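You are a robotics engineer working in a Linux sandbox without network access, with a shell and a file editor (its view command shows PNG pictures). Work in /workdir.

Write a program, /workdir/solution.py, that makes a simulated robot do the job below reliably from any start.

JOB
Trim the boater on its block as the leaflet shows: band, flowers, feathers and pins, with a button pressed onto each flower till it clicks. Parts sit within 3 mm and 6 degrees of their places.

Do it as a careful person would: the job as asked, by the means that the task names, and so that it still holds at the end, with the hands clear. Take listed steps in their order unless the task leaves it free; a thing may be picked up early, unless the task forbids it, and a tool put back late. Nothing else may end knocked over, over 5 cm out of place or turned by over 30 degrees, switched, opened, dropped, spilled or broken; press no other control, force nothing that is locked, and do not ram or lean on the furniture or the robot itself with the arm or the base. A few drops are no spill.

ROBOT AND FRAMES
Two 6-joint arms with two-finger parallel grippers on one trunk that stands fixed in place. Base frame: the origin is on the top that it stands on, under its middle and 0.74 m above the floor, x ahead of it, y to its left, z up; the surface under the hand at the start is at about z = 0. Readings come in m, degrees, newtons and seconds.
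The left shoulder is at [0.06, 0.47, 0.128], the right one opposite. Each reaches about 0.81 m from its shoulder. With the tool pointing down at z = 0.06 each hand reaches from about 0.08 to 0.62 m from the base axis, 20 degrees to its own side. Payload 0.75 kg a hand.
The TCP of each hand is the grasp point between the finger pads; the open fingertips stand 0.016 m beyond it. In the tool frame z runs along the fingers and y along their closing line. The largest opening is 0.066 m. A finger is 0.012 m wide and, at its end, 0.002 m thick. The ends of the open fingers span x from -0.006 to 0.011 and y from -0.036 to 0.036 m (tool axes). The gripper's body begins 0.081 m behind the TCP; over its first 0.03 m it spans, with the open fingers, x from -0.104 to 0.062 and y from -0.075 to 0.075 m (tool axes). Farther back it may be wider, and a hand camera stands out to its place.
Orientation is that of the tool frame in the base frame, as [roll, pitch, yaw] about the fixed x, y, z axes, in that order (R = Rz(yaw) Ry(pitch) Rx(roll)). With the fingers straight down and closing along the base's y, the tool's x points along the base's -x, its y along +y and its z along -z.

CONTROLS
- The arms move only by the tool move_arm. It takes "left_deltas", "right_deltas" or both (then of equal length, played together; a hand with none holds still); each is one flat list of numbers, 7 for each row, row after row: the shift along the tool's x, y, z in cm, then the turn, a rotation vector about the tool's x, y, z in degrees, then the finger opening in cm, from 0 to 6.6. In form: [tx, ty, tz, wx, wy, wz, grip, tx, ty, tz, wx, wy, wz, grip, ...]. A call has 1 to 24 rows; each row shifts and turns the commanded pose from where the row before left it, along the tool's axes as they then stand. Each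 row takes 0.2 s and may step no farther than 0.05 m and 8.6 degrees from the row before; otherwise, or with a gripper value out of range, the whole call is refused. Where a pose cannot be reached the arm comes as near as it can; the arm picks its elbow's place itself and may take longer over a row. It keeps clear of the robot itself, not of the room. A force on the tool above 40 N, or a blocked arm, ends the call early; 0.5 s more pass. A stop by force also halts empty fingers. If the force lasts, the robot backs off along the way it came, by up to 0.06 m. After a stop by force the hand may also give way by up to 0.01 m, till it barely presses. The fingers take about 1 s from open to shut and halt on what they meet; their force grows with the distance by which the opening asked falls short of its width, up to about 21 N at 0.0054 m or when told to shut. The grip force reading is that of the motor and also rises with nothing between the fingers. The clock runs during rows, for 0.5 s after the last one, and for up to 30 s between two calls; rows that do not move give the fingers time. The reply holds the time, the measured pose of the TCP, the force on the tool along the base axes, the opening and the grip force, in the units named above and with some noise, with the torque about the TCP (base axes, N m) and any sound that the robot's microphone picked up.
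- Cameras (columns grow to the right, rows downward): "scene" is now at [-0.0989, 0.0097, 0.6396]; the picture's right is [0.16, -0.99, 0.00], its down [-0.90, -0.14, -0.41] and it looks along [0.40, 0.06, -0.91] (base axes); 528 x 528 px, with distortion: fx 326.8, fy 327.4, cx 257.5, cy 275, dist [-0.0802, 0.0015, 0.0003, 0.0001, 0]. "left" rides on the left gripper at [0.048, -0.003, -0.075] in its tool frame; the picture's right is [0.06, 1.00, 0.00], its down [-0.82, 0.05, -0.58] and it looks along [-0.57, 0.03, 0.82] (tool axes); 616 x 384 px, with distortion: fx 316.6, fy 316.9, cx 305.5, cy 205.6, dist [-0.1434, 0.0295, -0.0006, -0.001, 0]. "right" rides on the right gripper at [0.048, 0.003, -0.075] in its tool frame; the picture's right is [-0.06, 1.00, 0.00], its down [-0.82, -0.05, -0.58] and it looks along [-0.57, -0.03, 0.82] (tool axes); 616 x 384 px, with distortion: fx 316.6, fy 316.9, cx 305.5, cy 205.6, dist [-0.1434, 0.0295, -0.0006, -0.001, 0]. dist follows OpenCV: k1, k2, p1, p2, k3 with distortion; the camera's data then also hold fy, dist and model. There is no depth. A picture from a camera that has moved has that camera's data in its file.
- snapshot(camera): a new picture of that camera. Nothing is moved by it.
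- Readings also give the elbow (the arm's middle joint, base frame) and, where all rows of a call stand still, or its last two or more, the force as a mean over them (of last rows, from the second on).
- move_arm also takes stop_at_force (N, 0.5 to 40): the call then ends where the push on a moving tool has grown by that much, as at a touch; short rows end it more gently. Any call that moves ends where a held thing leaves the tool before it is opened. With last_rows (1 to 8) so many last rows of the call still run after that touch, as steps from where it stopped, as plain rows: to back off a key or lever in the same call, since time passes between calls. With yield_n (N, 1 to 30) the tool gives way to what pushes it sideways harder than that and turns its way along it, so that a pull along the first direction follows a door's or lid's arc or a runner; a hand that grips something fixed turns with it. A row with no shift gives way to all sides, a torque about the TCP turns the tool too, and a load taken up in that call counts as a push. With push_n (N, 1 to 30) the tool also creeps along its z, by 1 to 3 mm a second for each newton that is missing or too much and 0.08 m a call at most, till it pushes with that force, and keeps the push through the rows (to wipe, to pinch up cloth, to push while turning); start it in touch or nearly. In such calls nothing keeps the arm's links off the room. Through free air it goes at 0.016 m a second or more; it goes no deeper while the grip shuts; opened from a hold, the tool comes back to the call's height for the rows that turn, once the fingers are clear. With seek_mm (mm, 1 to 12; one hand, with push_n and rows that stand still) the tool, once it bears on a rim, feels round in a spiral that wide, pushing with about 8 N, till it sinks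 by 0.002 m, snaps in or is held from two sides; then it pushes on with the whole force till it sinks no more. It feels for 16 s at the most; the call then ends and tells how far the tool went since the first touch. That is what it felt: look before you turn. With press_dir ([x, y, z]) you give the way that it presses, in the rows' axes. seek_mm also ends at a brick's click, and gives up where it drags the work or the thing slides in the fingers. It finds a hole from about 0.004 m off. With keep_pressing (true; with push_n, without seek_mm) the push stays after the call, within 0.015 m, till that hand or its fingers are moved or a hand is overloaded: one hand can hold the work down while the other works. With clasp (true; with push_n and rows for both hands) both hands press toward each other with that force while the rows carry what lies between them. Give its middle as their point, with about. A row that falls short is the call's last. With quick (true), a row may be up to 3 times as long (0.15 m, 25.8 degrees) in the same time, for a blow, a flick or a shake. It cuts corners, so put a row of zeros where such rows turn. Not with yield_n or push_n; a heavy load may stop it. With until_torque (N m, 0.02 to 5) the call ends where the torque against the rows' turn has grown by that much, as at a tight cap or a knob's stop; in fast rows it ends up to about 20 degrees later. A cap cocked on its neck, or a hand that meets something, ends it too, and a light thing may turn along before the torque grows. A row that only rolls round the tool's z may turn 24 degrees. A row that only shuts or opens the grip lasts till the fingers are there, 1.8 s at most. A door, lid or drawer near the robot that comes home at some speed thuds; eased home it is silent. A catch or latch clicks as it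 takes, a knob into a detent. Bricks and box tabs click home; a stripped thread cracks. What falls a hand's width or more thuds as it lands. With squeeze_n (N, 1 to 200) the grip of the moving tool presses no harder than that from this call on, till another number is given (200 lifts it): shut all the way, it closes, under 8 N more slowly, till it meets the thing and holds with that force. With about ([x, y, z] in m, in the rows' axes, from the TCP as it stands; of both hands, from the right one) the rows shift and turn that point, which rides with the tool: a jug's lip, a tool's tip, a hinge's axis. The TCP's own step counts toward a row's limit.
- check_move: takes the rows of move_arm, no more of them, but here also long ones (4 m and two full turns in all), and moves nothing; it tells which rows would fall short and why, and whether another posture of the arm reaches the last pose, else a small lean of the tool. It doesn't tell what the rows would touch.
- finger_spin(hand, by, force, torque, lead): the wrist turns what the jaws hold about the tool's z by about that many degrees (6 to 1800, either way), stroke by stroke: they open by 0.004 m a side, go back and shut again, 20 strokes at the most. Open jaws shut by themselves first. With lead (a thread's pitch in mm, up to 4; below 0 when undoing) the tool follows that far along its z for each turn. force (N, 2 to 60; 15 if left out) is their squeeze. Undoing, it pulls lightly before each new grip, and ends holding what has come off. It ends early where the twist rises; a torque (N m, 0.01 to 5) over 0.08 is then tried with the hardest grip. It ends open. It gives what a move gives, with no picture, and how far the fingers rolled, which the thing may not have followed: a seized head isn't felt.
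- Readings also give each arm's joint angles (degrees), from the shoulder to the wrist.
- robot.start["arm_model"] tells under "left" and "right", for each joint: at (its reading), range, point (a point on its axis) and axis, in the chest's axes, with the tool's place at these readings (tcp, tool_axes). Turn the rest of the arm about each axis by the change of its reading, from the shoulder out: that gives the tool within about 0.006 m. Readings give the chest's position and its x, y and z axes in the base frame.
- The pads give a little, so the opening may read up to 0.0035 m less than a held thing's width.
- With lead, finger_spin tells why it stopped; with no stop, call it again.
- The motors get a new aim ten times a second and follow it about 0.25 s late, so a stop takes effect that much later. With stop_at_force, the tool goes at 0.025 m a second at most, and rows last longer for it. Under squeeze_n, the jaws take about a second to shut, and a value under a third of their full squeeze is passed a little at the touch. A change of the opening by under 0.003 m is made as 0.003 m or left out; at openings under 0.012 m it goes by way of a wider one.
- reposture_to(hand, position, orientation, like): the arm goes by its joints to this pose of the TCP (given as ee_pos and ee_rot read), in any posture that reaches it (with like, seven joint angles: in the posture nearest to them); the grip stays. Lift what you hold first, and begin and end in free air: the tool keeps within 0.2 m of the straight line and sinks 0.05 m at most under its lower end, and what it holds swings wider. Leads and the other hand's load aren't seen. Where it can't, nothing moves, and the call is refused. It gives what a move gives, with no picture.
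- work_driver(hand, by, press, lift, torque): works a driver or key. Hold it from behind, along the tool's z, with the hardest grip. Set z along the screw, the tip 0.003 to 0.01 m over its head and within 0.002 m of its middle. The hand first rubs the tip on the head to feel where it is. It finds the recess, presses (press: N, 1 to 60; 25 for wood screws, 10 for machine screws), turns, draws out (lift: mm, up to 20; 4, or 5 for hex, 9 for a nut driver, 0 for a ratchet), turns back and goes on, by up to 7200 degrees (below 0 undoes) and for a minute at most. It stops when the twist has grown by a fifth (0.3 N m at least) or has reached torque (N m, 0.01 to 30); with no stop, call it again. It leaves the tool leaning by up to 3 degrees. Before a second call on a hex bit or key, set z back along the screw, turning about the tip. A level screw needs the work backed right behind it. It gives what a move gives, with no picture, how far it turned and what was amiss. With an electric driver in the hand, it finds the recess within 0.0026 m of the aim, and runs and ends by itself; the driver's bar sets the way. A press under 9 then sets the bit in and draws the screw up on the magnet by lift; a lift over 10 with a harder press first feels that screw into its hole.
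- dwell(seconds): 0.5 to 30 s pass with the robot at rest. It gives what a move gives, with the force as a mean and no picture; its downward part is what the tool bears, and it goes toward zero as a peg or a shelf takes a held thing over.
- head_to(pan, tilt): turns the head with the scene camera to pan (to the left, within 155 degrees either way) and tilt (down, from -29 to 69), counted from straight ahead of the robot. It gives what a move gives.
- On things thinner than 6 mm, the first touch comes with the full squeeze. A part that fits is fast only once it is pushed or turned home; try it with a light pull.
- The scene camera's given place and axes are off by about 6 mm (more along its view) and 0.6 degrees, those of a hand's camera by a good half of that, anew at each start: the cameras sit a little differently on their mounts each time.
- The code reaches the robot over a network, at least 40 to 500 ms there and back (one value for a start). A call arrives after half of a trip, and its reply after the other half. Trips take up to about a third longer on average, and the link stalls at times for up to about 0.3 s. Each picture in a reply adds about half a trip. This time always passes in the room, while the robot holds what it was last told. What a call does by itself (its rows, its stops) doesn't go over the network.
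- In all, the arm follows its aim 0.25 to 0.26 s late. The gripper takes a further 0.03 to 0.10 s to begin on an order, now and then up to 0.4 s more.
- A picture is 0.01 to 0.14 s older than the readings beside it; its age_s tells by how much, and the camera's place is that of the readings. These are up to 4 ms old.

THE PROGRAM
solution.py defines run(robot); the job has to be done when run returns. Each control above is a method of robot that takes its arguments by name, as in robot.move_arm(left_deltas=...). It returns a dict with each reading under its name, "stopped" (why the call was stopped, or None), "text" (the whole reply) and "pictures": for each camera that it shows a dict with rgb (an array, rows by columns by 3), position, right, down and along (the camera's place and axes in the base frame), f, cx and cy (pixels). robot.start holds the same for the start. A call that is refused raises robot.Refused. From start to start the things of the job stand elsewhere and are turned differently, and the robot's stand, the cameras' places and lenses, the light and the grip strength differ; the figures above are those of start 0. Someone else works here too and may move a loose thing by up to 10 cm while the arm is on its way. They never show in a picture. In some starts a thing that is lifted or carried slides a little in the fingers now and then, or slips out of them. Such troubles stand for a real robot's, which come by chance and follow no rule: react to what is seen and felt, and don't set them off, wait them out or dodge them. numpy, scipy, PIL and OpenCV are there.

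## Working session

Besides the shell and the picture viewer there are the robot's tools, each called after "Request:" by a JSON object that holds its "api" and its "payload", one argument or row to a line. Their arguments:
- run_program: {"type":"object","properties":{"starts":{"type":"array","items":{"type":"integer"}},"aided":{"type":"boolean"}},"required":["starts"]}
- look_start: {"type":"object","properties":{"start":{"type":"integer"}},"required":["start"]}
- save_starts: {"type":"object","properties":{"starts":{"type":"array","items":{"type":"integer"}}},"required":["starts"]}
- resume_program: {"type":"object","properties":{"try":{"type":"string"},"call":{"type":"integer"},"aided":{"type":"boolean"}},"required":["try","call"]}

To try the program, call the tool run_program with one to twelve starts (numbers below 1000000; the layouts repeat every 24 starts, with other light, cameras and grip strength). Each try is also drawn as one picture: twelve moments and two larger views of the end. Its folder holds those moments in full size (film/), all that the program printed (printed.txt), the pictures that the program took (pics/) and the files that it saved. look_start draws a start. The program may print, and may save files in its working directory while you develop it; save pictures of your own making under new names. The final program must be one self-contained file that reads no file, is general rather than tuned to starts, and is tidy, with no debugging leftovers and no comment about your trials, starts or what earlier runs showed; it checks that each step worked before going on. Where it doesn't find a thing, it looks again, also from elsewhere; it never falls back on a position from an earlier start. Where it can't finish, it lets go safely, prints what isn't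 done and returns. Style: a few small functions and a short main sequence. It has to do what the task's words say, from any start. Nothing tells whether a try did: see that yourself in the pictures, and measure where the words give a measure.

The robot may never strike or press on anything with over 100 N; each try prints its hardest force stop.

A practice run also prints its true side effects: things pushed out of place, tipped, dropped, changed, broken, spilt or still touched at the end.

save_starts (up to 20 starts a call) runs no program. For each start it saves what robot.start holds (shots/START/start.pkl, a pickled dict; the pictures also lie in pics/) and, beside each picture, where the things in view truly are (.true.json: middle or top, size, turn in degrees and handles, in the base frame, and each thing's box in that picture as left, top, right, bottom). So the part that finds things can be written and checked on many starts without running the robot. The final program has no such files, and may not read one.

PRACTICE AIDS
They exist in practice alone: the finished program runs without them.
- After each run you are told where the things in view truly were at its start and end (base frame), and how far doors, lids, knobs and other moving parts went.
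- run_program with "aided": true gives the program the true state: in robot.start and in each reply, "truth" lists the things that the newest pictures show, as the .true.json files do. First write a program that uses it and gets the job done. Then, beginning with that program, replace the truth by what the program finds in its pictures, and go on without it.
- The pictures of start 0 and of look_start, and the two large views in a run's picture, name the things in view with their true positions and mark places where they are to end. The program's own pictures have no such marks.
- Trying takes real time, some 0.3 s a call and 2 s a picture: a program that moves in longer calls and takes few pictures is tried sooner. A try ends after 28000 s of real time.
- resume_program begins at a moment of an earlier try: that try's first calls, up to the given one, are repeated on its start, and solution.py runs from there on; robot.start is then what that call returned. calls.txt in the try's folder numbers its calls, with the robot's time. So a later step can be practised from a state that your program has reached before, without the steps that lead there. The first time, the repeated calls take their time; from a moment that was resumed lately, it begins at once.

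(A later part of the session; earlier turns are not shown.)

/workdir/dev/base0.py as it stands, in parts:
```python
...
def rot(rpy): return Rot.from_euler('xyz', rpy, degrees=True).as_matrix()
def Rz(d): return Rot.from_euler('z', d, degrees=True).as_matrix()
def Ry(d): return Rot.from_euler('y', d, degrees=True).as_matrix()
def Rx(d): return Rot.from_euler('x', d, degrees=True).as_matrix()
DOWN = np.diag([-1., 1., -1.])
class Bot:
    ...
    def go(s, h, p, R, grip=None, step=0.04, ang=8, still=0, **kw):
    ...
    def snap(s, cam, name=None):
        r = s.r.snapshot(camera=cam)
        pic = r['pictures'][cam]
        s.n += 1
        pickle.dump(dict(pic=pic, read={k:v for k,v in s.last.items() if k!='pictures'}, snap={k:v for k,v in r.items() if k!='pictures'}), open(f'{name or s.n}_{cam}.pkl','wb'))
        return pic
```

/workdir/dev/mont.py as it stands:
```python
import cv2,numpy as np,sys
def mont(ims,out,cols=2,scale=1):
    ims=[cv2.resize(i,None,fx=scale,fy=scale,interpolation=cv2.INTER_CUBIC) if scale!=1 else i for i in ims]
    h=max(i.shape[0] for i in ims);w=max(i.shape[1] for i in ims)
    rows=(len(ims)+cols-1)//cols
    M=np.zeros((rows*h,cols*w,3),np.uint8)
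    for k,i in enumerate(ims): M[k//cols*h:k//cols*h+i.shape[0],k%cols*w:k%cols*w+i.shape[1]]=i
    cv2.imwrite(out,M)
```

View /workdir/pics/a.png

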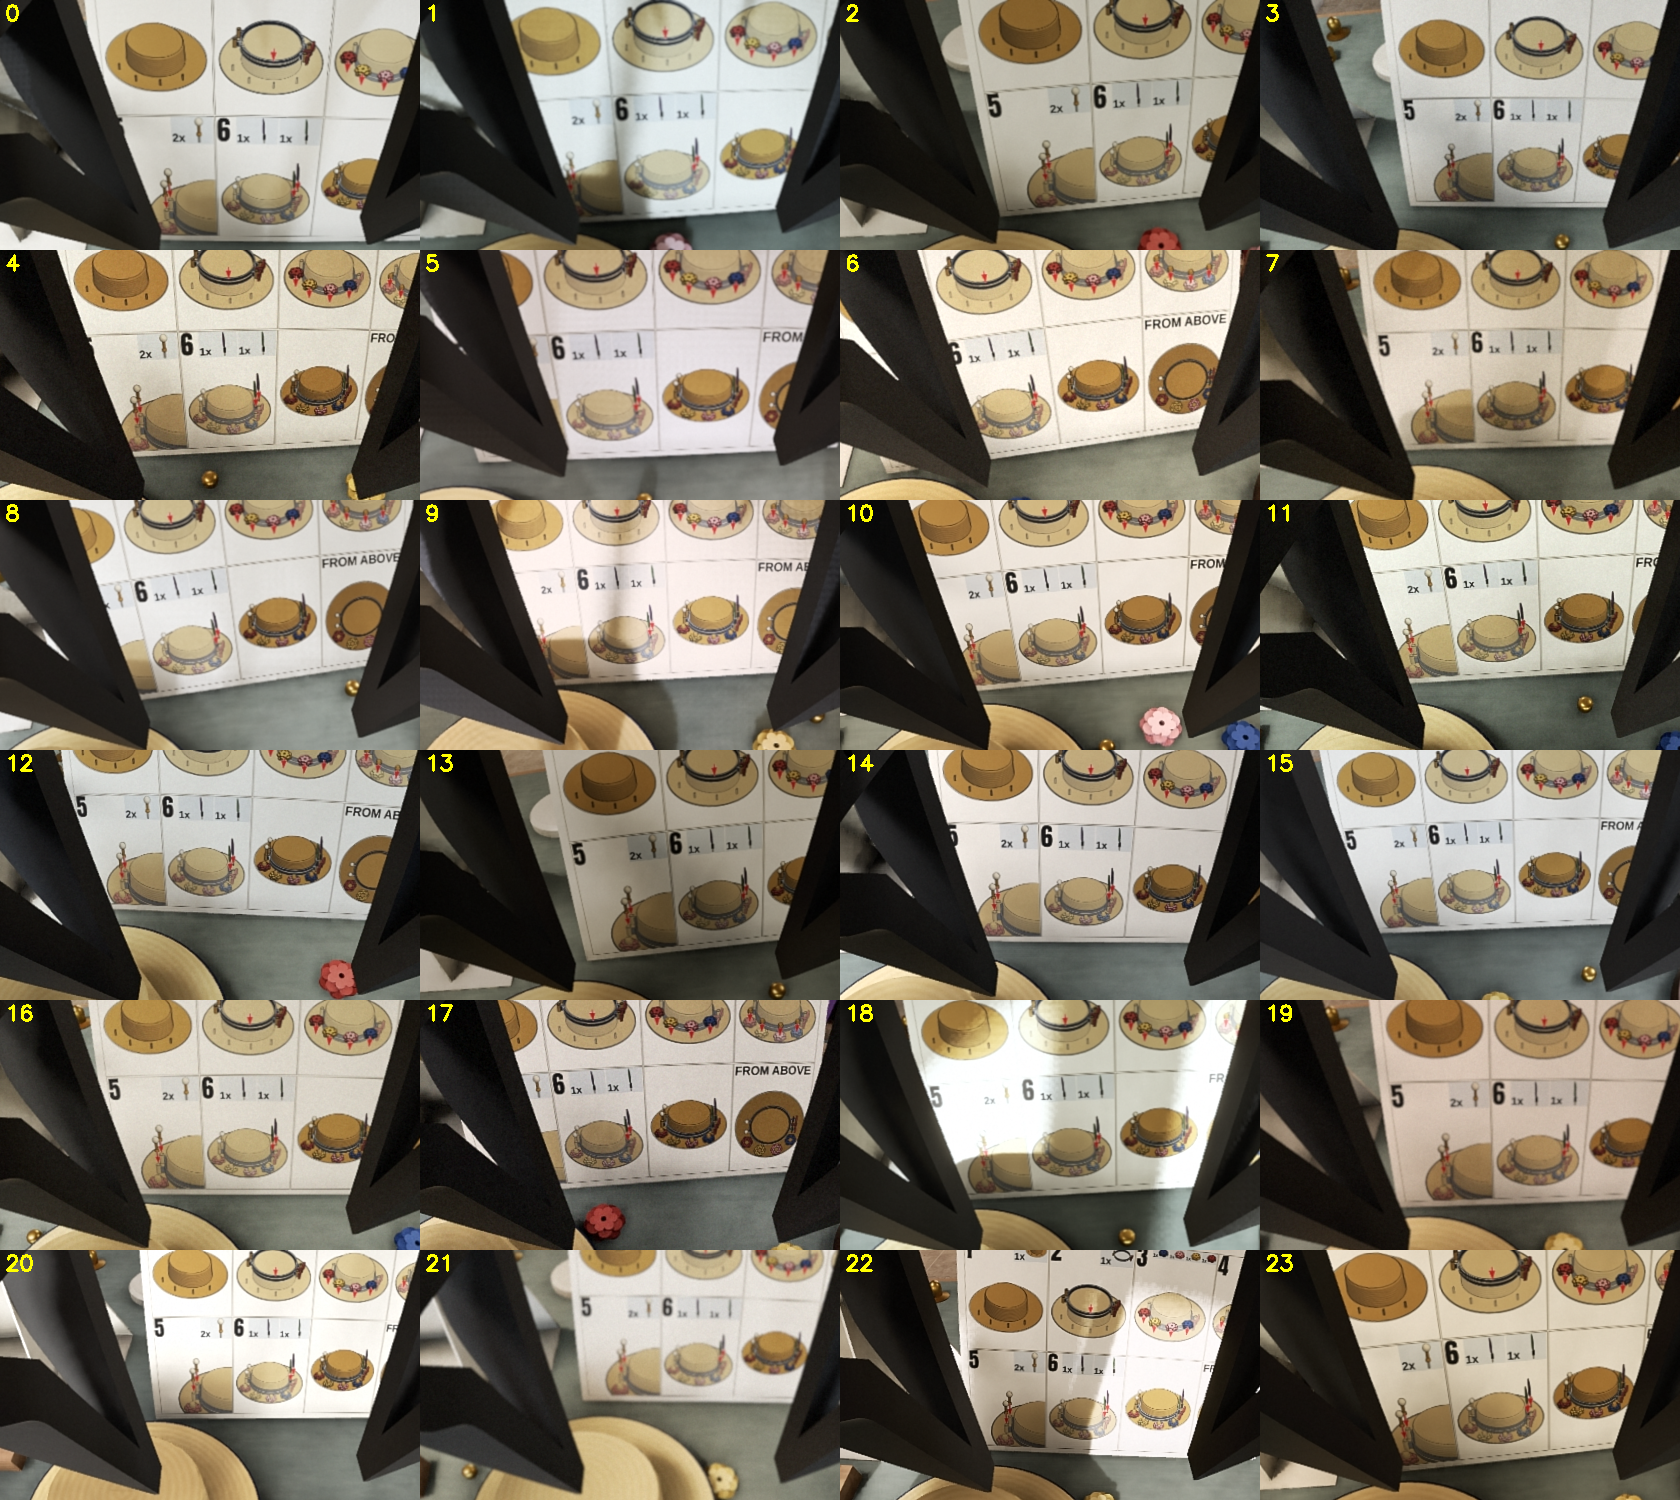

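View /workdir/pics/b.png

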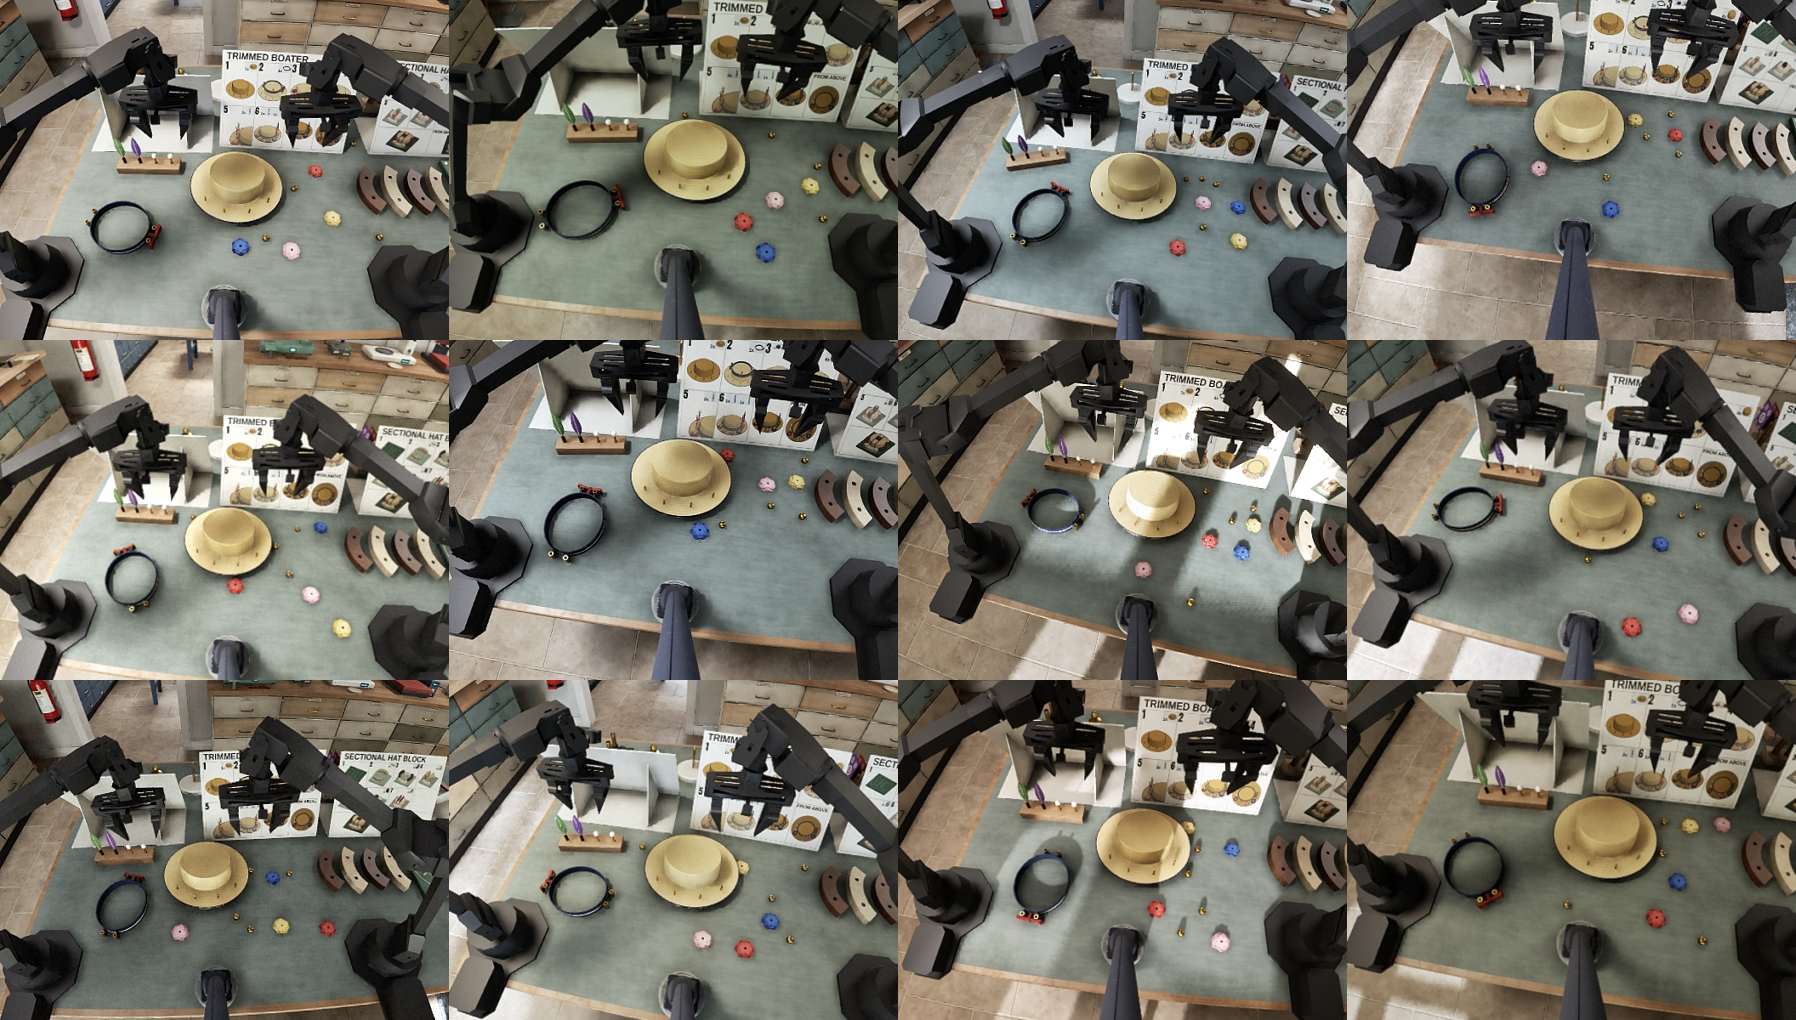

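```bash
cd /workdir; cat > dev/kin.py <<'EOF'
SIDE = {'left': 1.0, 'right': -1.0}
LIMITS = np.array([[-175, 175], [-104, 70], [2, 178], [-175, 175], [-105, 126], [-175, 175]])
def ik(h, p, R):
    s = SIDE[h]
    w = p - 0.2 * R[:, 2] - [0.06, 0.47 * s, 0.128]
    az = np.degrees(np.arctan2(w[1], w[0]))
    r, d = np.hypot(w[0], w[1]), np.linalg.norm(w)
    a, b = np.hypot(0.06, 0.3), 0.3
    if d > a + b - 0.004: return None
    up = np.degrees(np.arctan2(w[2], r) + np.arccos((a*a + d*d - b*b) / (2*a*d)))
    bend = 180 - np.degrees(np.arccos((a*a + b*b - d*d) / (2*a*b)))
    q1 = 78.7 - up; q3 = bend + 11.3
    F = Rz(az) @ Ry(q1 + q3 - 90)
    M = F.T @ R @ np.array([[0, 0, -1], [0, 1, 0], [1, 0, 0]]).T.T
    return az, q1, q3, M
def frames(h, q):
    s = SIDE[h]
    p = np.array([0.06, 0.47 * s, 0.128]); out = []
    R = Rz(-s * q[0]); out.append((p, R[:, 2] * -s))
    R = R @ Ry(q[1]); out.append((p, R[:, 1]))
    p = p + R @ [0.0595, 0, 0.3]
    R = R @ Ry(q[2] - 90); out.append((p, R[:, 1]))
    p = p + R @ [0.3, 0, 0]
    R = R @ Rx(-s * q[3]); out.append((p, R[:, 0] * -s))
    R = R @ Ry(q[4]); out.append((p, R[:, 1]))
    R = R @ Rx(-s * q[5]); out.append((p, R[:, 0] * -s))
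    return out, p + R @ [0.2, 0, 0], R @ Ry(90)
EOF
python3 -c "
exec(open('dev/base0.py').read());exec(open('dev/kin.py').read())
import glob
for f in sorted(glob.glob('runs/005_start0/*.pkl'))[:12]:
    d=pickle.load(open(f,'rb'));h=f.split('_')[-1][:-4];r=d['read']
    q=np.delete(r[h+'_joint angles'],2)
    _,p,R=frames(h,q)
    Rm=rot(r[h+'_ee_rot']);pm=np.array(r[h+'_ee_pos'])
    pic=d['pic'];C=np.c_[pic['right'],pic['down'],pic['along']]
    print(h,np.round((p-pm)*1000,1),np.round(np.degrees(Rot.from_matrix(R@Rm.T).as_rotvec()),2), np.round(Rm.T@(pic['position']-pm)*1000,1), np.round(Rot.from_matrix(Rm.T@C).as_euler('xyz',degrees=True),2),pic['age_s'])
print(d['snap']['text'],d['snap']['taken'])
for i in range(0,24,3):
  s=pickle.load(open(f'shots/{i}/start.pkl','rb'))
  for h in ('left','right'):
    Rm=rot(s[h+'_ee_rot']);pm=np.array(s[h+'_ee_pos']);pic=s['pictures'][h];C=np.c_[pic['right'],pic['down'],pic['along']]
    print(i,h,np.round(Rm.T@(pic['position']-pm)*1000,1), np.round(Rot.from_matrix(Rm.T@C).as_euler('xyz',degrees=True),2),pic['f'],pic['cx'],pic['cy'],pic['dist'][:2],pic['rgb'].shape)
"

```

```text
right [-0.1 -0.3 -0.2] [-0.01  0.03 -0.04] [ 47.5   2.  -75.1] [-3.510e+01  1.000e-02  9.345e+01] 0.139
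right [-0.3  0.1 -0.4] [0.04 0.11 0.05] [ 47.7   1.9 -74.5] [-3.505e+01  5.000e-02  9.338e+01] 0.122
right [ 0.1 -0.2 -0.3] [0.07 0.04 0.03] [ 47.7   1.8 -74.6] [-3.505e+01 -1.000e-02  9.339e+01] 0.138
left [ 0.5 -0.1  0. ] [-0.    0.02 -0.02] [ 47.6  -2.9 -74.3] [-35.07  -0.    86.48] 0.122
left [-0.4  0.5 -0.2] [ 0.08  0.08 -0.03] [ 48.2  -2.4 -74.6] [-3.506e+01 -1.000e-02  8.651e+01] 0.123
left [-0.1  0.1 -0.4] [0.01 0.03 0.03] [ 47.6  -2.8 -74.6] [-35.11  -0.1   86.5 ] 0.125
left [ 0.2  0.6 -0.1] [ 0.12 -0.01  0.05] [ 48.1  -2.7 -74.6] [-3.509e+01 -5.000e-02  8.650e+01] 0.142
left [-0.1 -0.1 -0.1] [ 0.01 -0.05 -0.01] [ 48.1  -2.7 -74.6] [-3.508e+01  6.000e-02  8.650e+01] 0.133
left [ 0.  -0.2 -0.1] [ 0.01  0.02 -0.02] [ 47.8  -2.9 -74.2] [-3.512e+01 -1.000e-02  8.653e+01] 0.129
left [ 0.   0.  -0.5] [-0.02  0.    0.04] [ 47.7  -3.  -74.3] [-3.512e+01  2.000e-02  8.649e+01] 0.111
right [ 0.1 -0.4 -0.7] [-0.08  0.05  0.06] [ 47.6   1.8 -74.2] [-3.513e+01  4.000e-02  9.335e+01] 0.137
right [-0.2  0.1 -0.8] [-0.02  0.06  0.02] [ 47.7   2.  -74.2] [-3.511e+01 -2.000e-02  9.341e+01] 0.128
taken 
0 left [ 47.8  -2.7 -74.6] [-3.512e+01 -4.000e-02  8.655e+01] 316.6 305.5 205.6 [-0.1434  0.0295] (384, 616, 3)
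0 right [ 47.6   2.1 -74.6] [-3.511e+01 -3.000e-02  9.338e+01] 316.6 305.5 205.6 [-0.1434  0.0295] (384, 616, 3)
3 left [ 47.2  -2.5 -74.5] [-3.505e+01  8.000e-02  8.663e+01] 316.6 305.5 205.6 [-0.1434  0.0295] (384, 616, 3)
3 right [ 47.    2.2 -74.9] [-3.502e+01 -2.000e-02  9.350e+01] 316.6 305.5 205.6 [-0.1434  0.0295] (384, 616, 3)
6 left [ 48.4  -3.1 -74.8] [-3.518e+01 -5.000e-02  8.659e+01] 316.6 305.5 205.6 [-0.1434  0.0295] (384, 616, 3)
6 right [ 49.1   3.9 -74.6] [-3.526e+01 -7.000e-02  9.343e+01] 316.6 305.5 205.6 [-0.1434  0.0295] (384, 616, 3)
9 left [ 47.7  -2.4 -74.4] [-3.505e+01 -2.000e-02  8.656e+01] 316.6 305.5 205.6 [-0.1434  0.0295] (384, 616, 3)
9 right [ 46.5   3.9 -74.6] [-3.507e+01  4.000e-02  9.338e+01] 316.6 305.5 205.6 [-0.1434  0.0295] (384, 616, 3)
12 left [ 47.9  -2.5 -74.2] [-3.507e+01  2.000e-02  8.659e+01] 316.6 305.5 205.6 [-0.1434  0.0295] (384, 616, 3)
12 right [ 46.6   3.  -74.5] [-3.509e+01  6.000e-02  9.339e+01] 316.6 305.5 205.6 [-0.1434  0.0295] (384, 616, 3)
15 left [ 47.8  -3.5 -74.3] [-35.11   0.    86.54] 316.6 305.5 205.6 [-0.1434  0.0295] (384, 616, 3)
15 right [ 48.7   1.8 -74.5] [-3.514e+01 -2.000e-02  9.338e+01] 316.6 305.5 205.6 [-0.1434  0.0295] (384, 616, 3)
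18 left [ 47.8  -3.1 -74.6] [-35.15   0.16  86.52] 316.6 305.5 205.6 [-0.1434  0.0295] (384, 616, 3)
18 right [ 48.9   2.5 -74.8] [-35.09   0.13  93.39] 316.6 305.5 205.6 [-0.1434  0.0295] (384, 616, 3)
21 left [ 48.6  -3.2 -74.3] [-3.503e+01  6.000e-02  8.662e+01] 316.6 305.5 205.6 [-0.1434  0.0295] (384, 616, 3)
21 right [ 48.9   3.9 -74.6] [-3.499e+01  7.000e-02  9.343e+01] 316.6 305.5 205.6 [-0.1434  0.0295] (384, 616, 3)
```

```bash
cd /workdir; cat > dev/kin.py <<'EOF'
SIDE = {'left': 1.0, 'right': -1.0}
LIMITS = np.array([[-175, 175], [-104, 70], [2, 178], [-175, 175], [-105, 126], [-175, 175]])
def ik(h, p, R):
    s = SIDE[h]
    w = p - 0.2 * R[:, 2] - [0.06, 0.47 * s, 0.128]
    az = np.degrees(np.arctan2(w[1], w[0]))
    r, d = np.hypot(w[0], w[1]), np.linalg.norm(w)
    a, b = np.hypot(0.0595, 0.3), 0.3
    if d > a + b - 0.004 or d < 0.05: return None
    up = np.degrees(np.arctan2(w[2], r) + np.arccos((a*a + d*d - b*b) / (2*a*d)))
    bend = 180 - np.degrees(np.arccos((a*a + b*b - d*d) / (2*a*b)))
    q1 = 78.78 - up; q2 = bend + 11.22
    M = (Rz(az) @ Ry(q1 + q2 - 90)).T @ R @ Ry(-90)
    e = Rot.from_matrix(M).as_euler('XYX', degrees=True)
    return np.array([-s*az, q1, q2, -s*e[0], e[1], -s*e[2]])
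def frames(h, q):
    s = SIDE[h]
    p = np.array([0.06, 0.47 * s, 0.128]); out = []
    R = Rz(-s * q[0]); out.append((p, R[:, 2] * -s))
    R = R @ Ry(q[1]); out.append((p, R[:, 1]))
    p = p + R @ [0.0595, 0, 0.3]
    R = R @ Ry(q[2] - 90); out.append((p, R[:, 1]))
    p = p + R @ [0.3, 0, 0]
    R = R @ Rx(-s * q[3]); out.append((p, R[:, 0] * -s))
    R = R @ Ry(q[4]); out.append((p, R[:, 1]))
    R = R @ Rx(-s * q[5]); out.append((p, R[:, 0] * -s))
    return out, p + R @ [0.2, 0, 0], R @ Ry(90)
EOF
cat > dev/e3.py <<'EOF'
def aim(target, dist, R, off=0.3):
    along = np.array([-0.57,0,0.82]); down=np.array([-0.82,0,-0.57])
    d = along - off*down; d/=np.linalg.norm(d)
    return np.array(target) - R@d*dist - R@np.array([0.048,0,-0.075])
def run(robot):
    b = Bot(robot)
    T={t['name']:t for t in robot.start['truth']}
    hat=np.array(T['plain boater']['centre']); hat[2]=0.04
    rng=np.random.default_rng(1)
    b.go('left', [0.25,0.35,0.3], DOWN)
    b.go('right', [0.25,-0.3,0.3], DOWN)
    b.snap('scene')
    for h in ('right','left'):
        n=0
        while n<22:
            yaw=rng.uniform(-110,110)-SIDE[h]*40
            R=Rx(rng.uniform(-20,20))@Rz(yaw)@Ry(rng.uniform(-25,25))@DOWN
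            p=aim(hat,rng.uniform(0.24,0.36),R)
            q=ik(h,p,R)
            if q is None or q[2]<40 or abs(q[5])>160 or q[4]>120 or p[2]<0.14 or p[0]>hat[0]+0.05 or p[0]<0.15: continue
            b.go(h,p,R,still=1); b.snap(h); n+=1
            print(np.round(q,1))
            b.cmd[h]=(p,R)
        b.go(h, [0.25,0.3*SIDE[h],0.3], DOWN)
    band=np.array(T['navy hat band']['centre'])
    for yaw,pitch,dist in ((0,10,.28),(-45,0,.26),(-90,-10,.25),(-130,10,.28),(-90,20,.25),(-45,-25,.22),(-90,-35,.22)):
        R=Rz(yaw)@Ry(pitch)@DOWN
        b.go('left',aim(band,dist,R,0.27),R,still=1); b.snap('left')
    b.go('left', [0.25,0.3,0.3], DOWN)
    L=np.array(T['leaflet']['centre'])
    R=Ry(-45)@DOWN
    for dy in (-0.157,-0.05):
        b.go('right',aim([L[0]-0.055,L[1]+dy,0.055],0.155,R,0.2),R,still=1); b.snap('right')
    b.go('right', [0.25,-0.3,0.3], DOWN)
EOF
cat dev/base0.py dev/kin.py dev/e3.py > solution.py
```

```text
(no output)
```

Request:
{"api": "run_program", "payload": {
  "starts": [0,7],
  "aided": true
}}

```text
start 0: the program ran to its end; ended at 160 s after 113 calls; force stops 0; side effects: none; picture: runs/006_start0/film.png
truly, at the start (base frame, m): navy hat band middle [0.162, 0.279, 0.013], turned -178.0 degrees; green feather middle [0.352, 0.391, 0.07], turned -83.0 degrees; pearl hat pin middle [0.362, 0.292, 0.038], turned -83.0 degrees; purple feather middle [0.358, 0.341, 0.07], turned -83.0 degrees; pearl hat pin middle [0.368, 0.242, 0.038], turned -83.0 degrees; red felt flower middle [0.157, -0.089, 0.006], turned -156.0 degrees; yellow felt flower middle [0.096, 0.114, 0.006], turned -107.0 degrees; pink felt flower middle [0.046, -0.182, 0.006], turned -106.0 degrees; blue felt flower middle [0.196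, -0.249, 0.006], turned 85.0 degrees; gilt press button middle [0.227, -0.194, 0.007], turned 107.0 degrees; gilt press button middle [0.267, -0.234, 0.007], turned -24.0 degrees; gilt press button middle [0.379, -0.23, 0.007], turned 63.0 degrees; gilt press button middle [0.291, -0.19, 0.007], turned 103.0 degrees; plain boater middle [0.292, 0.02, 0.055], turned -90.0 degrees; leaflet middle [0.537, -0.153, 0.133], turned -92.0 degrees; feather holder middle [0.359, 0.316, 0.014], turned -83.0 degrees
truly, at the end (base frame, m): navy hat band middle [0.162, 0.279, 0.013], turned -178.0 degrees; green feather middle [0.352, 0.391, 0.07], turned -83.0 degrees; pearl hat pin middle [0.362, 0.292, 0.038], turned -83.0 degrees; purple feather middle [0.358, 0.341, 0.07], turned -83.0 degrees; pearl hat pin middle [0.368, 0.242, 0.038], turned -83.0 degrees; red felt flower middle [0.157, -0.089, 0.006], turned -156.0 degrees; yellow felt flower middle [0.096, 0.114, 0.006], turned -107.0 degrees; pink felt flower middle [0.046, -0.182, 0.006], turned -106.0 degrees; blue felt flower middle [0.196, -0.249, 0.006], turned 85.0 degrees; gilt press button middle [0.227, -0.194, 0.007], turned 107.0 degrees; gilt press button middle [0.267, -0.234, 0.007], turned -24.0 degrees; gilt press button middle [0.379, -0.23, 0.007], turned 63.0 degrees; gilt press button middle [0.291, -0.19, 0.007], turned 103.0 degrees; short brim piece middle [0.29, -0.39, 0.012], turned 90.0 degrees; feather holder middle [0.359, 0.316, 0.014], turned -83.0 degrees; long brim piece middle [0.29, -0.47, 0.012], turned 0.0 degrees
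81.4 211.4] err [ 1.2 -0.6 -8.2] [1.  0.6 0.4] F [8.1, -11.1, 3.0] J [51.9, 20.1, 0.0, 67.9, 9.6, 89.3, -58.2] t 125.8 pics []
[ 51.9  19.   68.    9.8  89.1 -58.5]
left cmd [253.9  50.1 254.4] err [ 0.4  2.2 -0.3] [ 0.3 -0.  -0.1] F [-5.4, 11.4, -6.8] J [65.5, 22.5, 0.0, 53.7, -1.0, 104.0, 23.8] t 128.6 pics []
[ 65.6  22.8  53.2  -0.8 103.9  24. ]
left cmd [210.7 105.6 217.6] err [ 0.5 -1.  -6.1] [0.7 0.2 0.1] F [2.6, -8.2, 2.5] J [70.9, -5.8, 0.0, 102.5, -7.5, 63.5, 37.4] t 130.2 pics []
[ 70.9  -6.7 102.3  -7.4  63.6  37.2]
left cmd [281.1  32.4 198.9] err [-1.4  1.  -0.7] [ 0.3 -0.3  0.1] F [-6.4, 12.8, -5.6] J [64.3, 31.6, 0.0, 49.8, -2.6, 103.1, -3.3] t 132.4 pics []
[ 64.1  31.9  49.1  -2.2 103.4  -3.6]
left cmd [250. 300. 300.] err [ 2.8 -4.1 -1.4] [-0.  -0.2 -0.3] F [4.5, -4.5, 3.5] J [42.2, -17.5, 0.0, 94.7, -0.1, 102.6, 41.8] t 135.0 pics []
left cmd [149.1 279.  206.8] err [2.  1.1 0.5] [ 0.3 -0.2  0.3] F [4.1, -4.3, 2.9] J [56.7, -24.6, 0.0, 118.7, 8.1, 91.5, 56.9] t 136.6 pics []
left cmd [134.  307.  182.8] err [0.4 0.9 2.5] [ 0.1 -0.1  0.2] F [2.5, -4.1, 3.5] J [65.5, -34.4, 0.0, 129.0, -0.1, 85.5, 20.7] t 138.8 pics []
left cmd [162.  342.5 164.6] err [-1.   0.5  1.6] [-0.2 -0.3  0.1] F [1.8, -3.4, 4.5] J [42.6, -43.5, 0.0, 138.1, 7.4, 78.4, -48.4] t 141.0 pics []
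left cmd [170.3 288.9 206.8] err [-0.9  2.3 -2.5] [-0.3 -0.4  0.4] F [-0.9, 4.5, -5.3] J [67.1, -25.9, 0.0, 120.2, -9.1, 89.9, -62.2] t 143.2 pics []
left cmd [162.  258.2 176.1] err [-0.5  1.9 -1.6] [ 0.1 -0.7  0.1] F [-1.2, 6.4, -3.4] J [70.3, -10.4, 0.0, 114.2, -7.2, 95.0, -19.0] t 145.4 pics []
left cmd [105.8 335.2 121.7] err [-0.8 -1.4  2.3] [-0.5 -0.4  0.1] F [0.8, -4.6, 2.5] J [102.0, -57.5, 0.0, 154.3, -22.6, 70.2, 62.3] t 148.0 pics []
left cmd [162.  376.2 106.2] err [-3.1 -1.9 -1.3] [-0.3  0.  -0.1] F [-3.4, -2.3, -3.3] J [-11.3, -47.1, 0.0, 158.2, 35.2, 79.1, -111.4] t 150.2 pics []
left cmd [250. 300. 300.] err [-2.1  1.9 -0.2] [-0.2 -0.3  0.1] F [-3.4, 3.1, -4.9] J [41.9, -19.0, 0.0, 95.8, -0.1, 102.9, 41.9] t 153.4 pics []
right cmd [ 424.8 -310.    92.7] err [-0.2  1.   2.5] [ 0.8 -0.4 -0.1] F [1.5, 0.9, 4.2] J [35.6, -2.6, 0.0, 133.1, -69.1, 25.8, 94.2] t 155.7 pics []
right cmd [ 424.8 -203.    92.7] err [-3.6 -1.4 -2.8] [0.1 0.1 0.2] F [-4.8, -5.7, 1.4] J [50.2, 9.2, 0.0, 118.4, -62.3, 37.5, 96.6] t 157.3 pics []
right cmd [ 250. -300.  300.] err [-0.2  2.8 -6.2] [-0.4  0.4 -0.2] F [1.1, 1.1, -4.2] J [42.3, -17.8, 0.0, 95.9, 0.0, 102.5, 42.5] t 159.7 pics []

start 7: the program ran to its end; ended at 156 s after 113 calls; force stops 0; side effects: none; picture: runs/006_start7/film.png
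truly, at the start (base frame, m): navy hat band middle [0.212, 0.291, 0.013], turned 95.0 degrees; green feather middle [0.39, 0.434, 0.07], turned -86.0 degrees; pearl hat pin middle [0.396, 0.334, 0.038], turned -86.0 degrees; purple feather middle [0.394, 0.384, 0.07], turned -86.0 degrees; pearl hat pin middle [0.399, 0.284, 0.038], turned -86.0 degrees; red felt flower middle [0.09, -0.207, 0.006], turned -154.0 degrees; yellow felt flower middle [0.395, -0.247, 0.006], turned 3.0 degrees; pink felt flower middle [0.172, -0.228, 0.006], turned -72.0 degrees; blue felt flower middle [0.13, 0.015, 0.006], turned -39.0 degrees; gilt press button middle [0.458, -0.218, 0.007], turned -130.0 degrees; gilt press button middle [0.12, -0.098, 0.007], turned 81.0 degrees; gilt press button middle [0.457, -0.354, 0.007], turned -103.0 degrees; gilt press button middle [0.159, -0.064, 0.007], turned -108.0 degrees; plain boater middle [0.342, 0.02, 0.055], turned -90.0 degrees; leaflet middle [0.601, -0.141, 0.133], turned -89.0 degrees; feather holder middle [0.394, 0.359, 0.014], turned -86.0 degrees
truly, at the end (base frame, m): navy hat band middle [0.212, 0.291, 0.013], turned 95.0 degrees; green feather middle [0.39, 0.434, 0.07], turned -86.0 degrees; pearl hat pin middle [0.396, 0.334, 0.038], turned -86.0 degrees; purple feather middle [0.394, 0.384, 0.07], turned -86.0 degrees; pearl hat pin middle [0.399, 0.284, 0.038], turned -86.0 degrees; red felt flower middle [0.09, -0.207, 0.006], turned -154.0 degrees; yellow felt flower middle [0.395, -0.247, 0.006], turned 3.0 degrees; pink felt flower middle [0.172, -0.228, 0.006], turned -72.0 degrees; blue felt flower middle [0.13, 0.015, 0.006], turned -39.0 degrees; gilt press button middle [0.458, -0.218, 0.007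], turned -130.0 degrees; gilt press button middle [0.12, -0.098, 0.007], turned 81.0 degrees; gilt press button middle [0.457, -0.354, 0.007], turned -103.0 degrees; gilt press button middle [0.159, -0.064, 0.007], turned -108.0 degrees; short brim piece middle [0.34, -0.39, 0.012], turned 90.0 degrees; feather holder middle [0.394, 0.359, 0.014], turned -86.0 degrees; long brim piece middle [0.34, -0.47, 0.012], turned 0.0 degrees
51.2  91.8 178.3] err [ 1.7 -0.1 -2.5] [0.6 0.3 0.4] F [3.6, -8.4, 1.2] J [67.5, -3.6, 0.0, 109.5, -13.4, 46.4, 63.0] t 120.0 pics []
[ 67.7  -4.2 109.9 -13.4  45.9  62.9]
left cmd [272.1  29.7 269.2] err [0.7 1.2 0.6] [ 0.3 -0.3 -0.5] F [-7.5, 12.4, -8.1] J [65.4, 28.0, 0.0, 41.8, -3.3, 106.5, 63.9] t 122.0 pics []
[ 65.4  28.   41.8  -2.9 106.2  64.5]
left cmd [330.9  98.8 225.7] err [ 2.3 -0.5 -6. ] [1.1 0.5 0. ] F [7.1, -10.0, 4.1] J [51.3, 14.1, 0.0, 73.7, 5.6, 83.5, -31.1] t 125.3 pics []
[ 51.4  13.   74.2   5.8  83.  -31. ]
left cmd [274.3 106.9 213.4] err [ 1.4 -0.4 -1.1] [ 0.6  0.3 -0. ] F [6.0, -7.7, 3.3] J [58.3, -1.3, 0.0, 97.2, 2.3, 63.1, 26.1] t 127.8 pics []
[58.5 -2.  97.9  2.3 62.4 26.3]
left cmd [250. 300. 300.] err [-2.6 -1.4 -2. ] [ 0.4  0.7 -0.3] F [1.2, -0.4, -5.5] J [42.3, -18.0, 0.0, 95.3, 0.3, 103.5, 42.0] t 129.9 pics []
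left cmd [199.1 291.  206.8] err [ 1.4 -1.4  5.7] [ 0.  -0.1  0.2] F [3.6, -2.9, 3.7] J [45.8, -20.3, 0.0, 114.3, 7.2, 92.9, 45.9] t 131.4 pics []
left cmd [184.  319.  182.8] err [ 1.  -0.1  2.3] [-0.1  0.3  0.4] F [2.9, -4.5, 3.4] J [50.1, -30.7, 0.0, 126.7, 0.3, 84.1, 5.4] t 133.7 pics []
left cmd [212.  354.5 164.6] err [-1.   1.   3.6] [-0.2 -0.2 -0.1] F [3.8, -2.1, 3.7] J [27.8, -35.7, 0.0, 133.7, 9.1, 77.3, -64.0] t 136.0 pics []
left cmd [220.3 300.9 206.8] err [-2.3  0.9  0.1] [-0.2 -0.1  0.5] F [-3.4, 5.1, -4.9] J [55.1, -23.0, 0.0, 117.5, -9.7, 88.0, -73.9] t 138.3 pics []
left cmd [212.  270.2 176.1] err [-1.4  3.9  2. ] [-0.1 -0.3 -0.2] F [-3.3, 5.6, -3.7] J [60.5, -9.1, 0.0, 112.2, -10.0, 94.3, -28.9] t 140.7 pics []
left cmd [155.8 347.2 121.7] err [ 1.3 -0.1  1.8] [-0.3 -0.1 -0. ] F [2.5, -2.2, 3.7] J [59.3, -58.9, 0.0, 154.6, -6.9, 59.8, 16.4] t 143.4 pics []
left cmd [212.  388.2 106.2] err [-2.9 -0.6 -0.6] [-0.7 -0.1  0.2] F [-4.0, -0.7, -3.0] J [-12.9, -32.4, 0.0, 151.4, 36.3, 73.6, -117.3] t 145.7 pics []
left cmd [250. 300. 300.] err [-2.6  1.7 -0.8] [-0.5 -0.1 -0.2] F [-3.7, 4.9, -5.6] J [41.7, -19.0, 0.0, 95.9, 0.3, 102.7, 41.6] t 149.1 pics []
right cmd [ 488.8 -298.    92.7] err [ 1.9 -0.1  2.1] [ 0.7 -0.6  0. ] F [0.8, 1.2, 3.7] J [30.6, 7.3, 0.0, 120.4, -63.7, 23.4, 84.6] t 151.6 pics []
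right cmd [ 488.8 -191.    92.7] err [-0.8 -1.6 -0.6] [ 0.1 -0.2  0.5] F [-5.5, -6.4, 0.2] J [43.9, 17.4, 0.0, 105.6, -57.4, 35.3, 85.7] t 153.3 pics []
right cmd [ 250. -300.  300.] err [ 1.8  0.1 -6.5] [-0.4 -0.1 -0. ] F [-0.4, 0.5, -4.1] J [41.8, -18.1, 0.0, 96.3, -0.3, 102.0, 41.7] t 156.1 pics []
```

```bash
cd /workdir; cat > dev/v.py <<'EOF'
import sys,glob,pickle,json
sys.path.append('/workdir/dev')
from mont import *
exec(open('/workdir/dev/base0.py').read());exec(open('/workdir/dev/kin.py').read())
def load(d):
    fs=sorted(glob.glob(d+'/*.pkl'),key=lambda f:int(f.split('/')[-1].split('_')[0]))
    out=[]
    for f in fs:
        x=pickle.load(open(f,'rb'));x['cam']=f.split('_')[-1][:-4];x['file']=f;out.append(x)
    return out
def campose(pic):
    C=np.c_[pic['right'],pic['down'],pic['along']];u,_,vt=np.linalg.svd(C)
    return np.array(pic['position']),u@vt
def proj_cam(pic,P):
    x,y=P[...,0]/P[...,2],P[...,1]/P[...,2]
    k1,k2,p1,p2,k3=pic['dist'];r2=np.minimum(x*x+y*y,4);g=1+k1*r2+k2*r2*r2
    return np.stack([pic['f']*(x*g+2*p1*x*y+p2*(r2+2*x*x))+pic['cx'],pic['fy']*(y*g+p1*(r2+2*y*y)+2*p2*x*y)+pic['cy']],-1)
def proj(pic,X,pose=None):
    c,C=pose or campose(pic)
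    return proj_cam(pic,(np.asarray(X)-c)@C)
def ell(a,b,z,n=180,t0=0,t1=360):
    t=np.radians(np.linspace(t0,t1,n,endpoint=False));return np.c_[a*np.cos(t),b*np.sin(t),np.full(n,z)]
def draw(im,uv,col=(0,0,255),s=1,r=1):
    for u,v in np.reshape(uv,(-1,2)):
        if abs(u)<5000 and abs(v)<5000: cv2.circle(im,(int(((u+.5)*s-.5)*16),int(((v+.5)*s-.5)*16)),int(r*16),col,-1,cv2.LINE_AA,4)
def big(pic,s=1): return cv2.resize(pic['rgb'][:,:,::-1],None,fx=s,fy=s,interpolation=cv2.INTER_CUBIC)
EOF
python3 -c "
exec(open('dev/v.py').read())
D=load('runs/006_start0')
H=np.array([0.292,0.02,0])
ims=[]
for d in D[1:45:5]:
    im=big(d['pic'])
    draw(im,proj(d['pic'],H+ell(.127,.137,.028,90)));draw(im,proj(d['pic'],H+ell(.068,.078,.088,60)),(255,0,0))
    ims.append(im)
mont(ims,'pics/a.png',3)
mont([big(d['pic'],1.5)[::-1,::-1][150:] for d in D[-2:]],'pics/b.png',2)
"

```

```text
(no output)
```

View /workdir/pics/a.png

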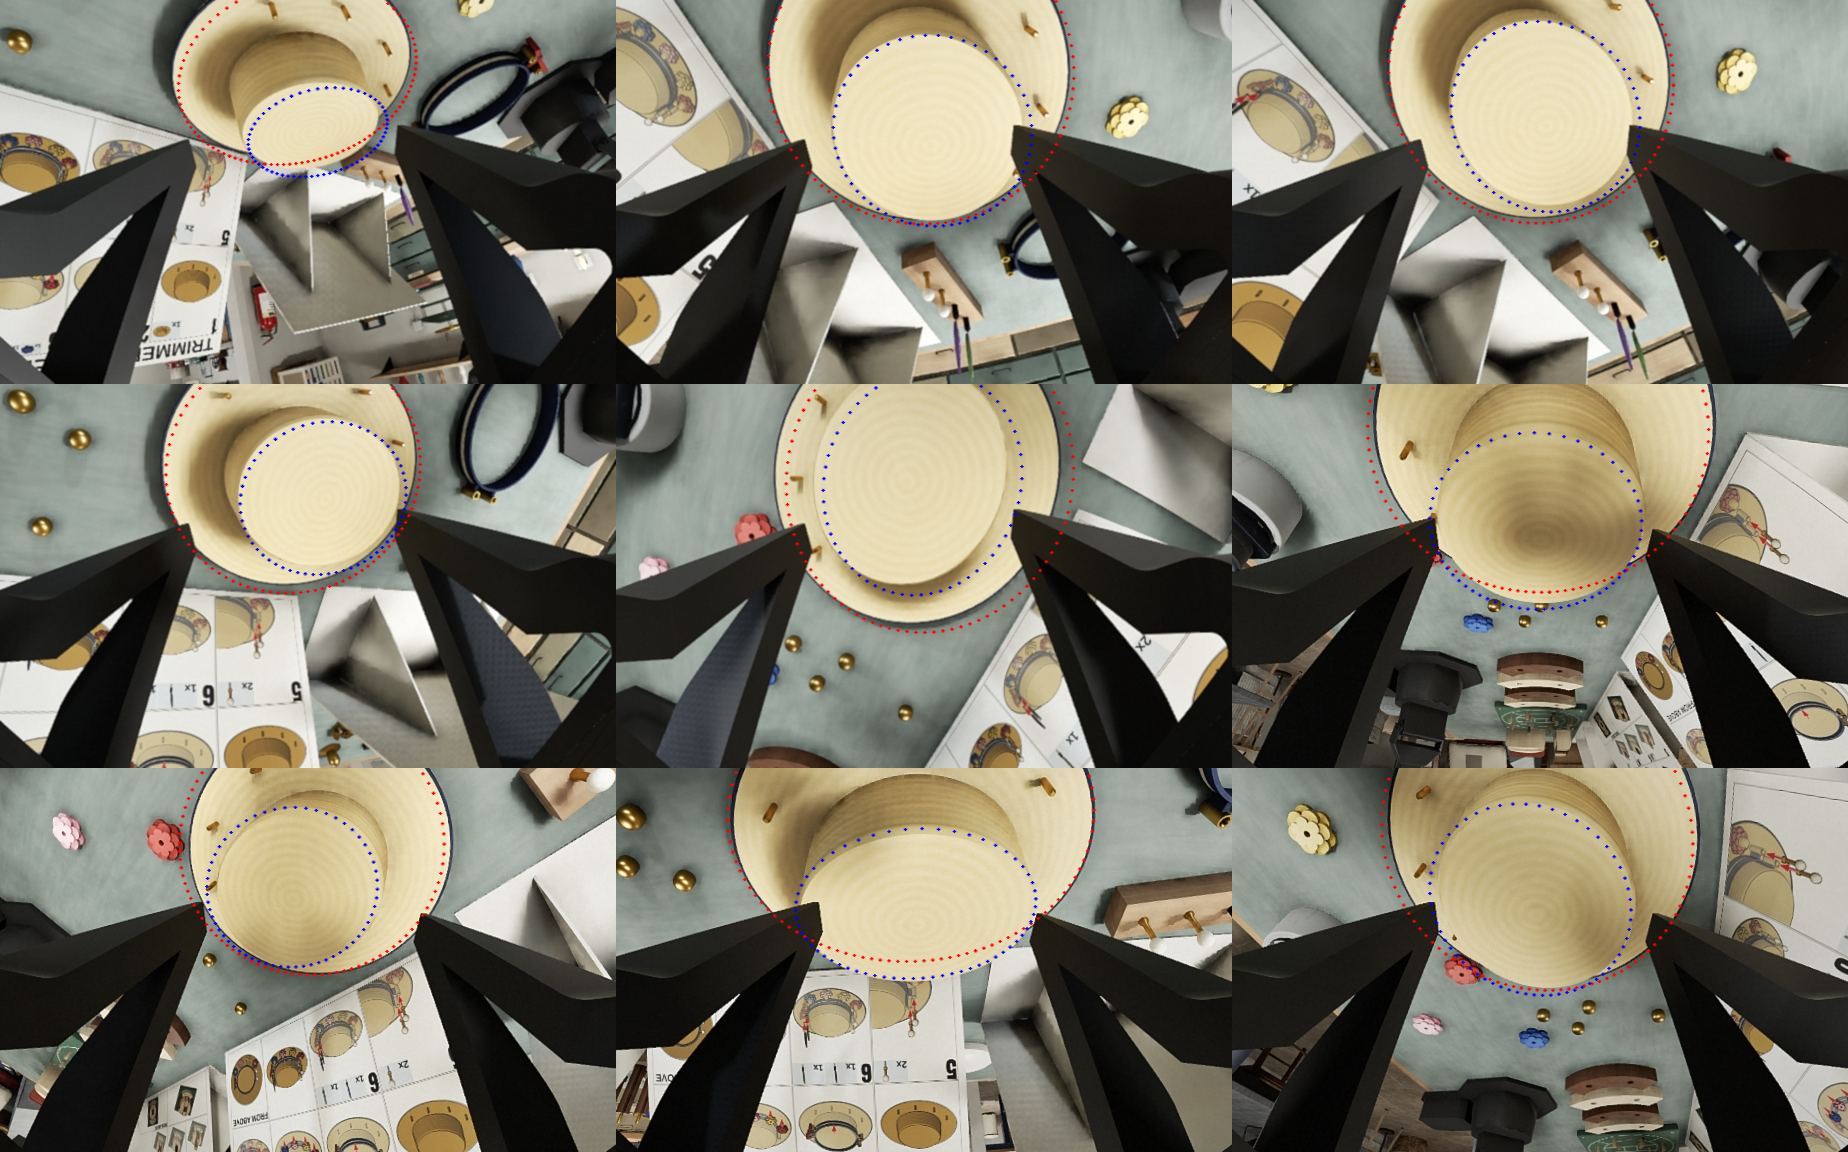

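View /workdir/pics/b.png

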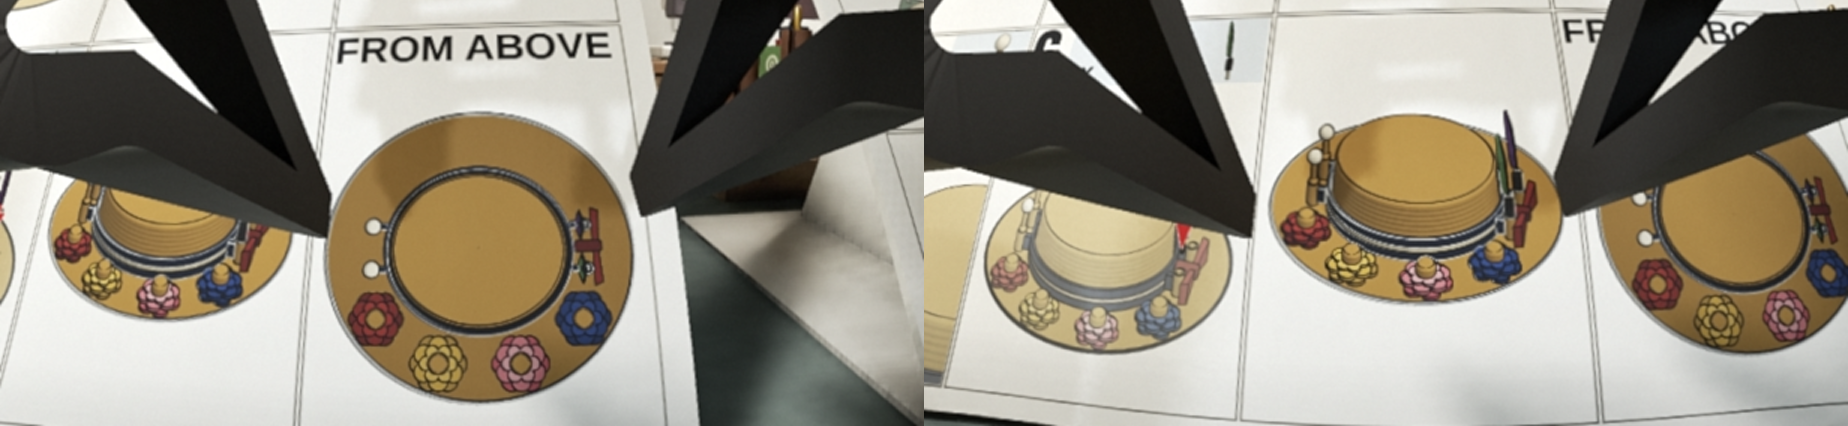

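```bash
cd /workdir; python3 -c "
exec(open('dev/v.py').read())
ims=[]
for r in ('runs/006_start0','runs/006_start7'):
  D=load(r)
  pic=D[-2]['pic']
  K=np.array([[pic['f'],0,pic['cx']],[0,pic['fy'],pic['cy']],[0,0,1]])
  im=cv2.undistort(pic['rgb'][:,:,::-1].copy(),K,pic['dist'])[::-1,::-1]
  ims.append(cv2.resize(im[165:384,200:440],None,fx=3.7,fy=3.7,interpolation=cv2.INTER_CUBIC))
mont(ims,'pics/a.png',2)
D=load('runs/006_start0')
mont([big(d['pic'],1.5)[:330,150:750] for d in D[-9:-3]],'pics/b.png',3)
"

```

```text
(no output)
```

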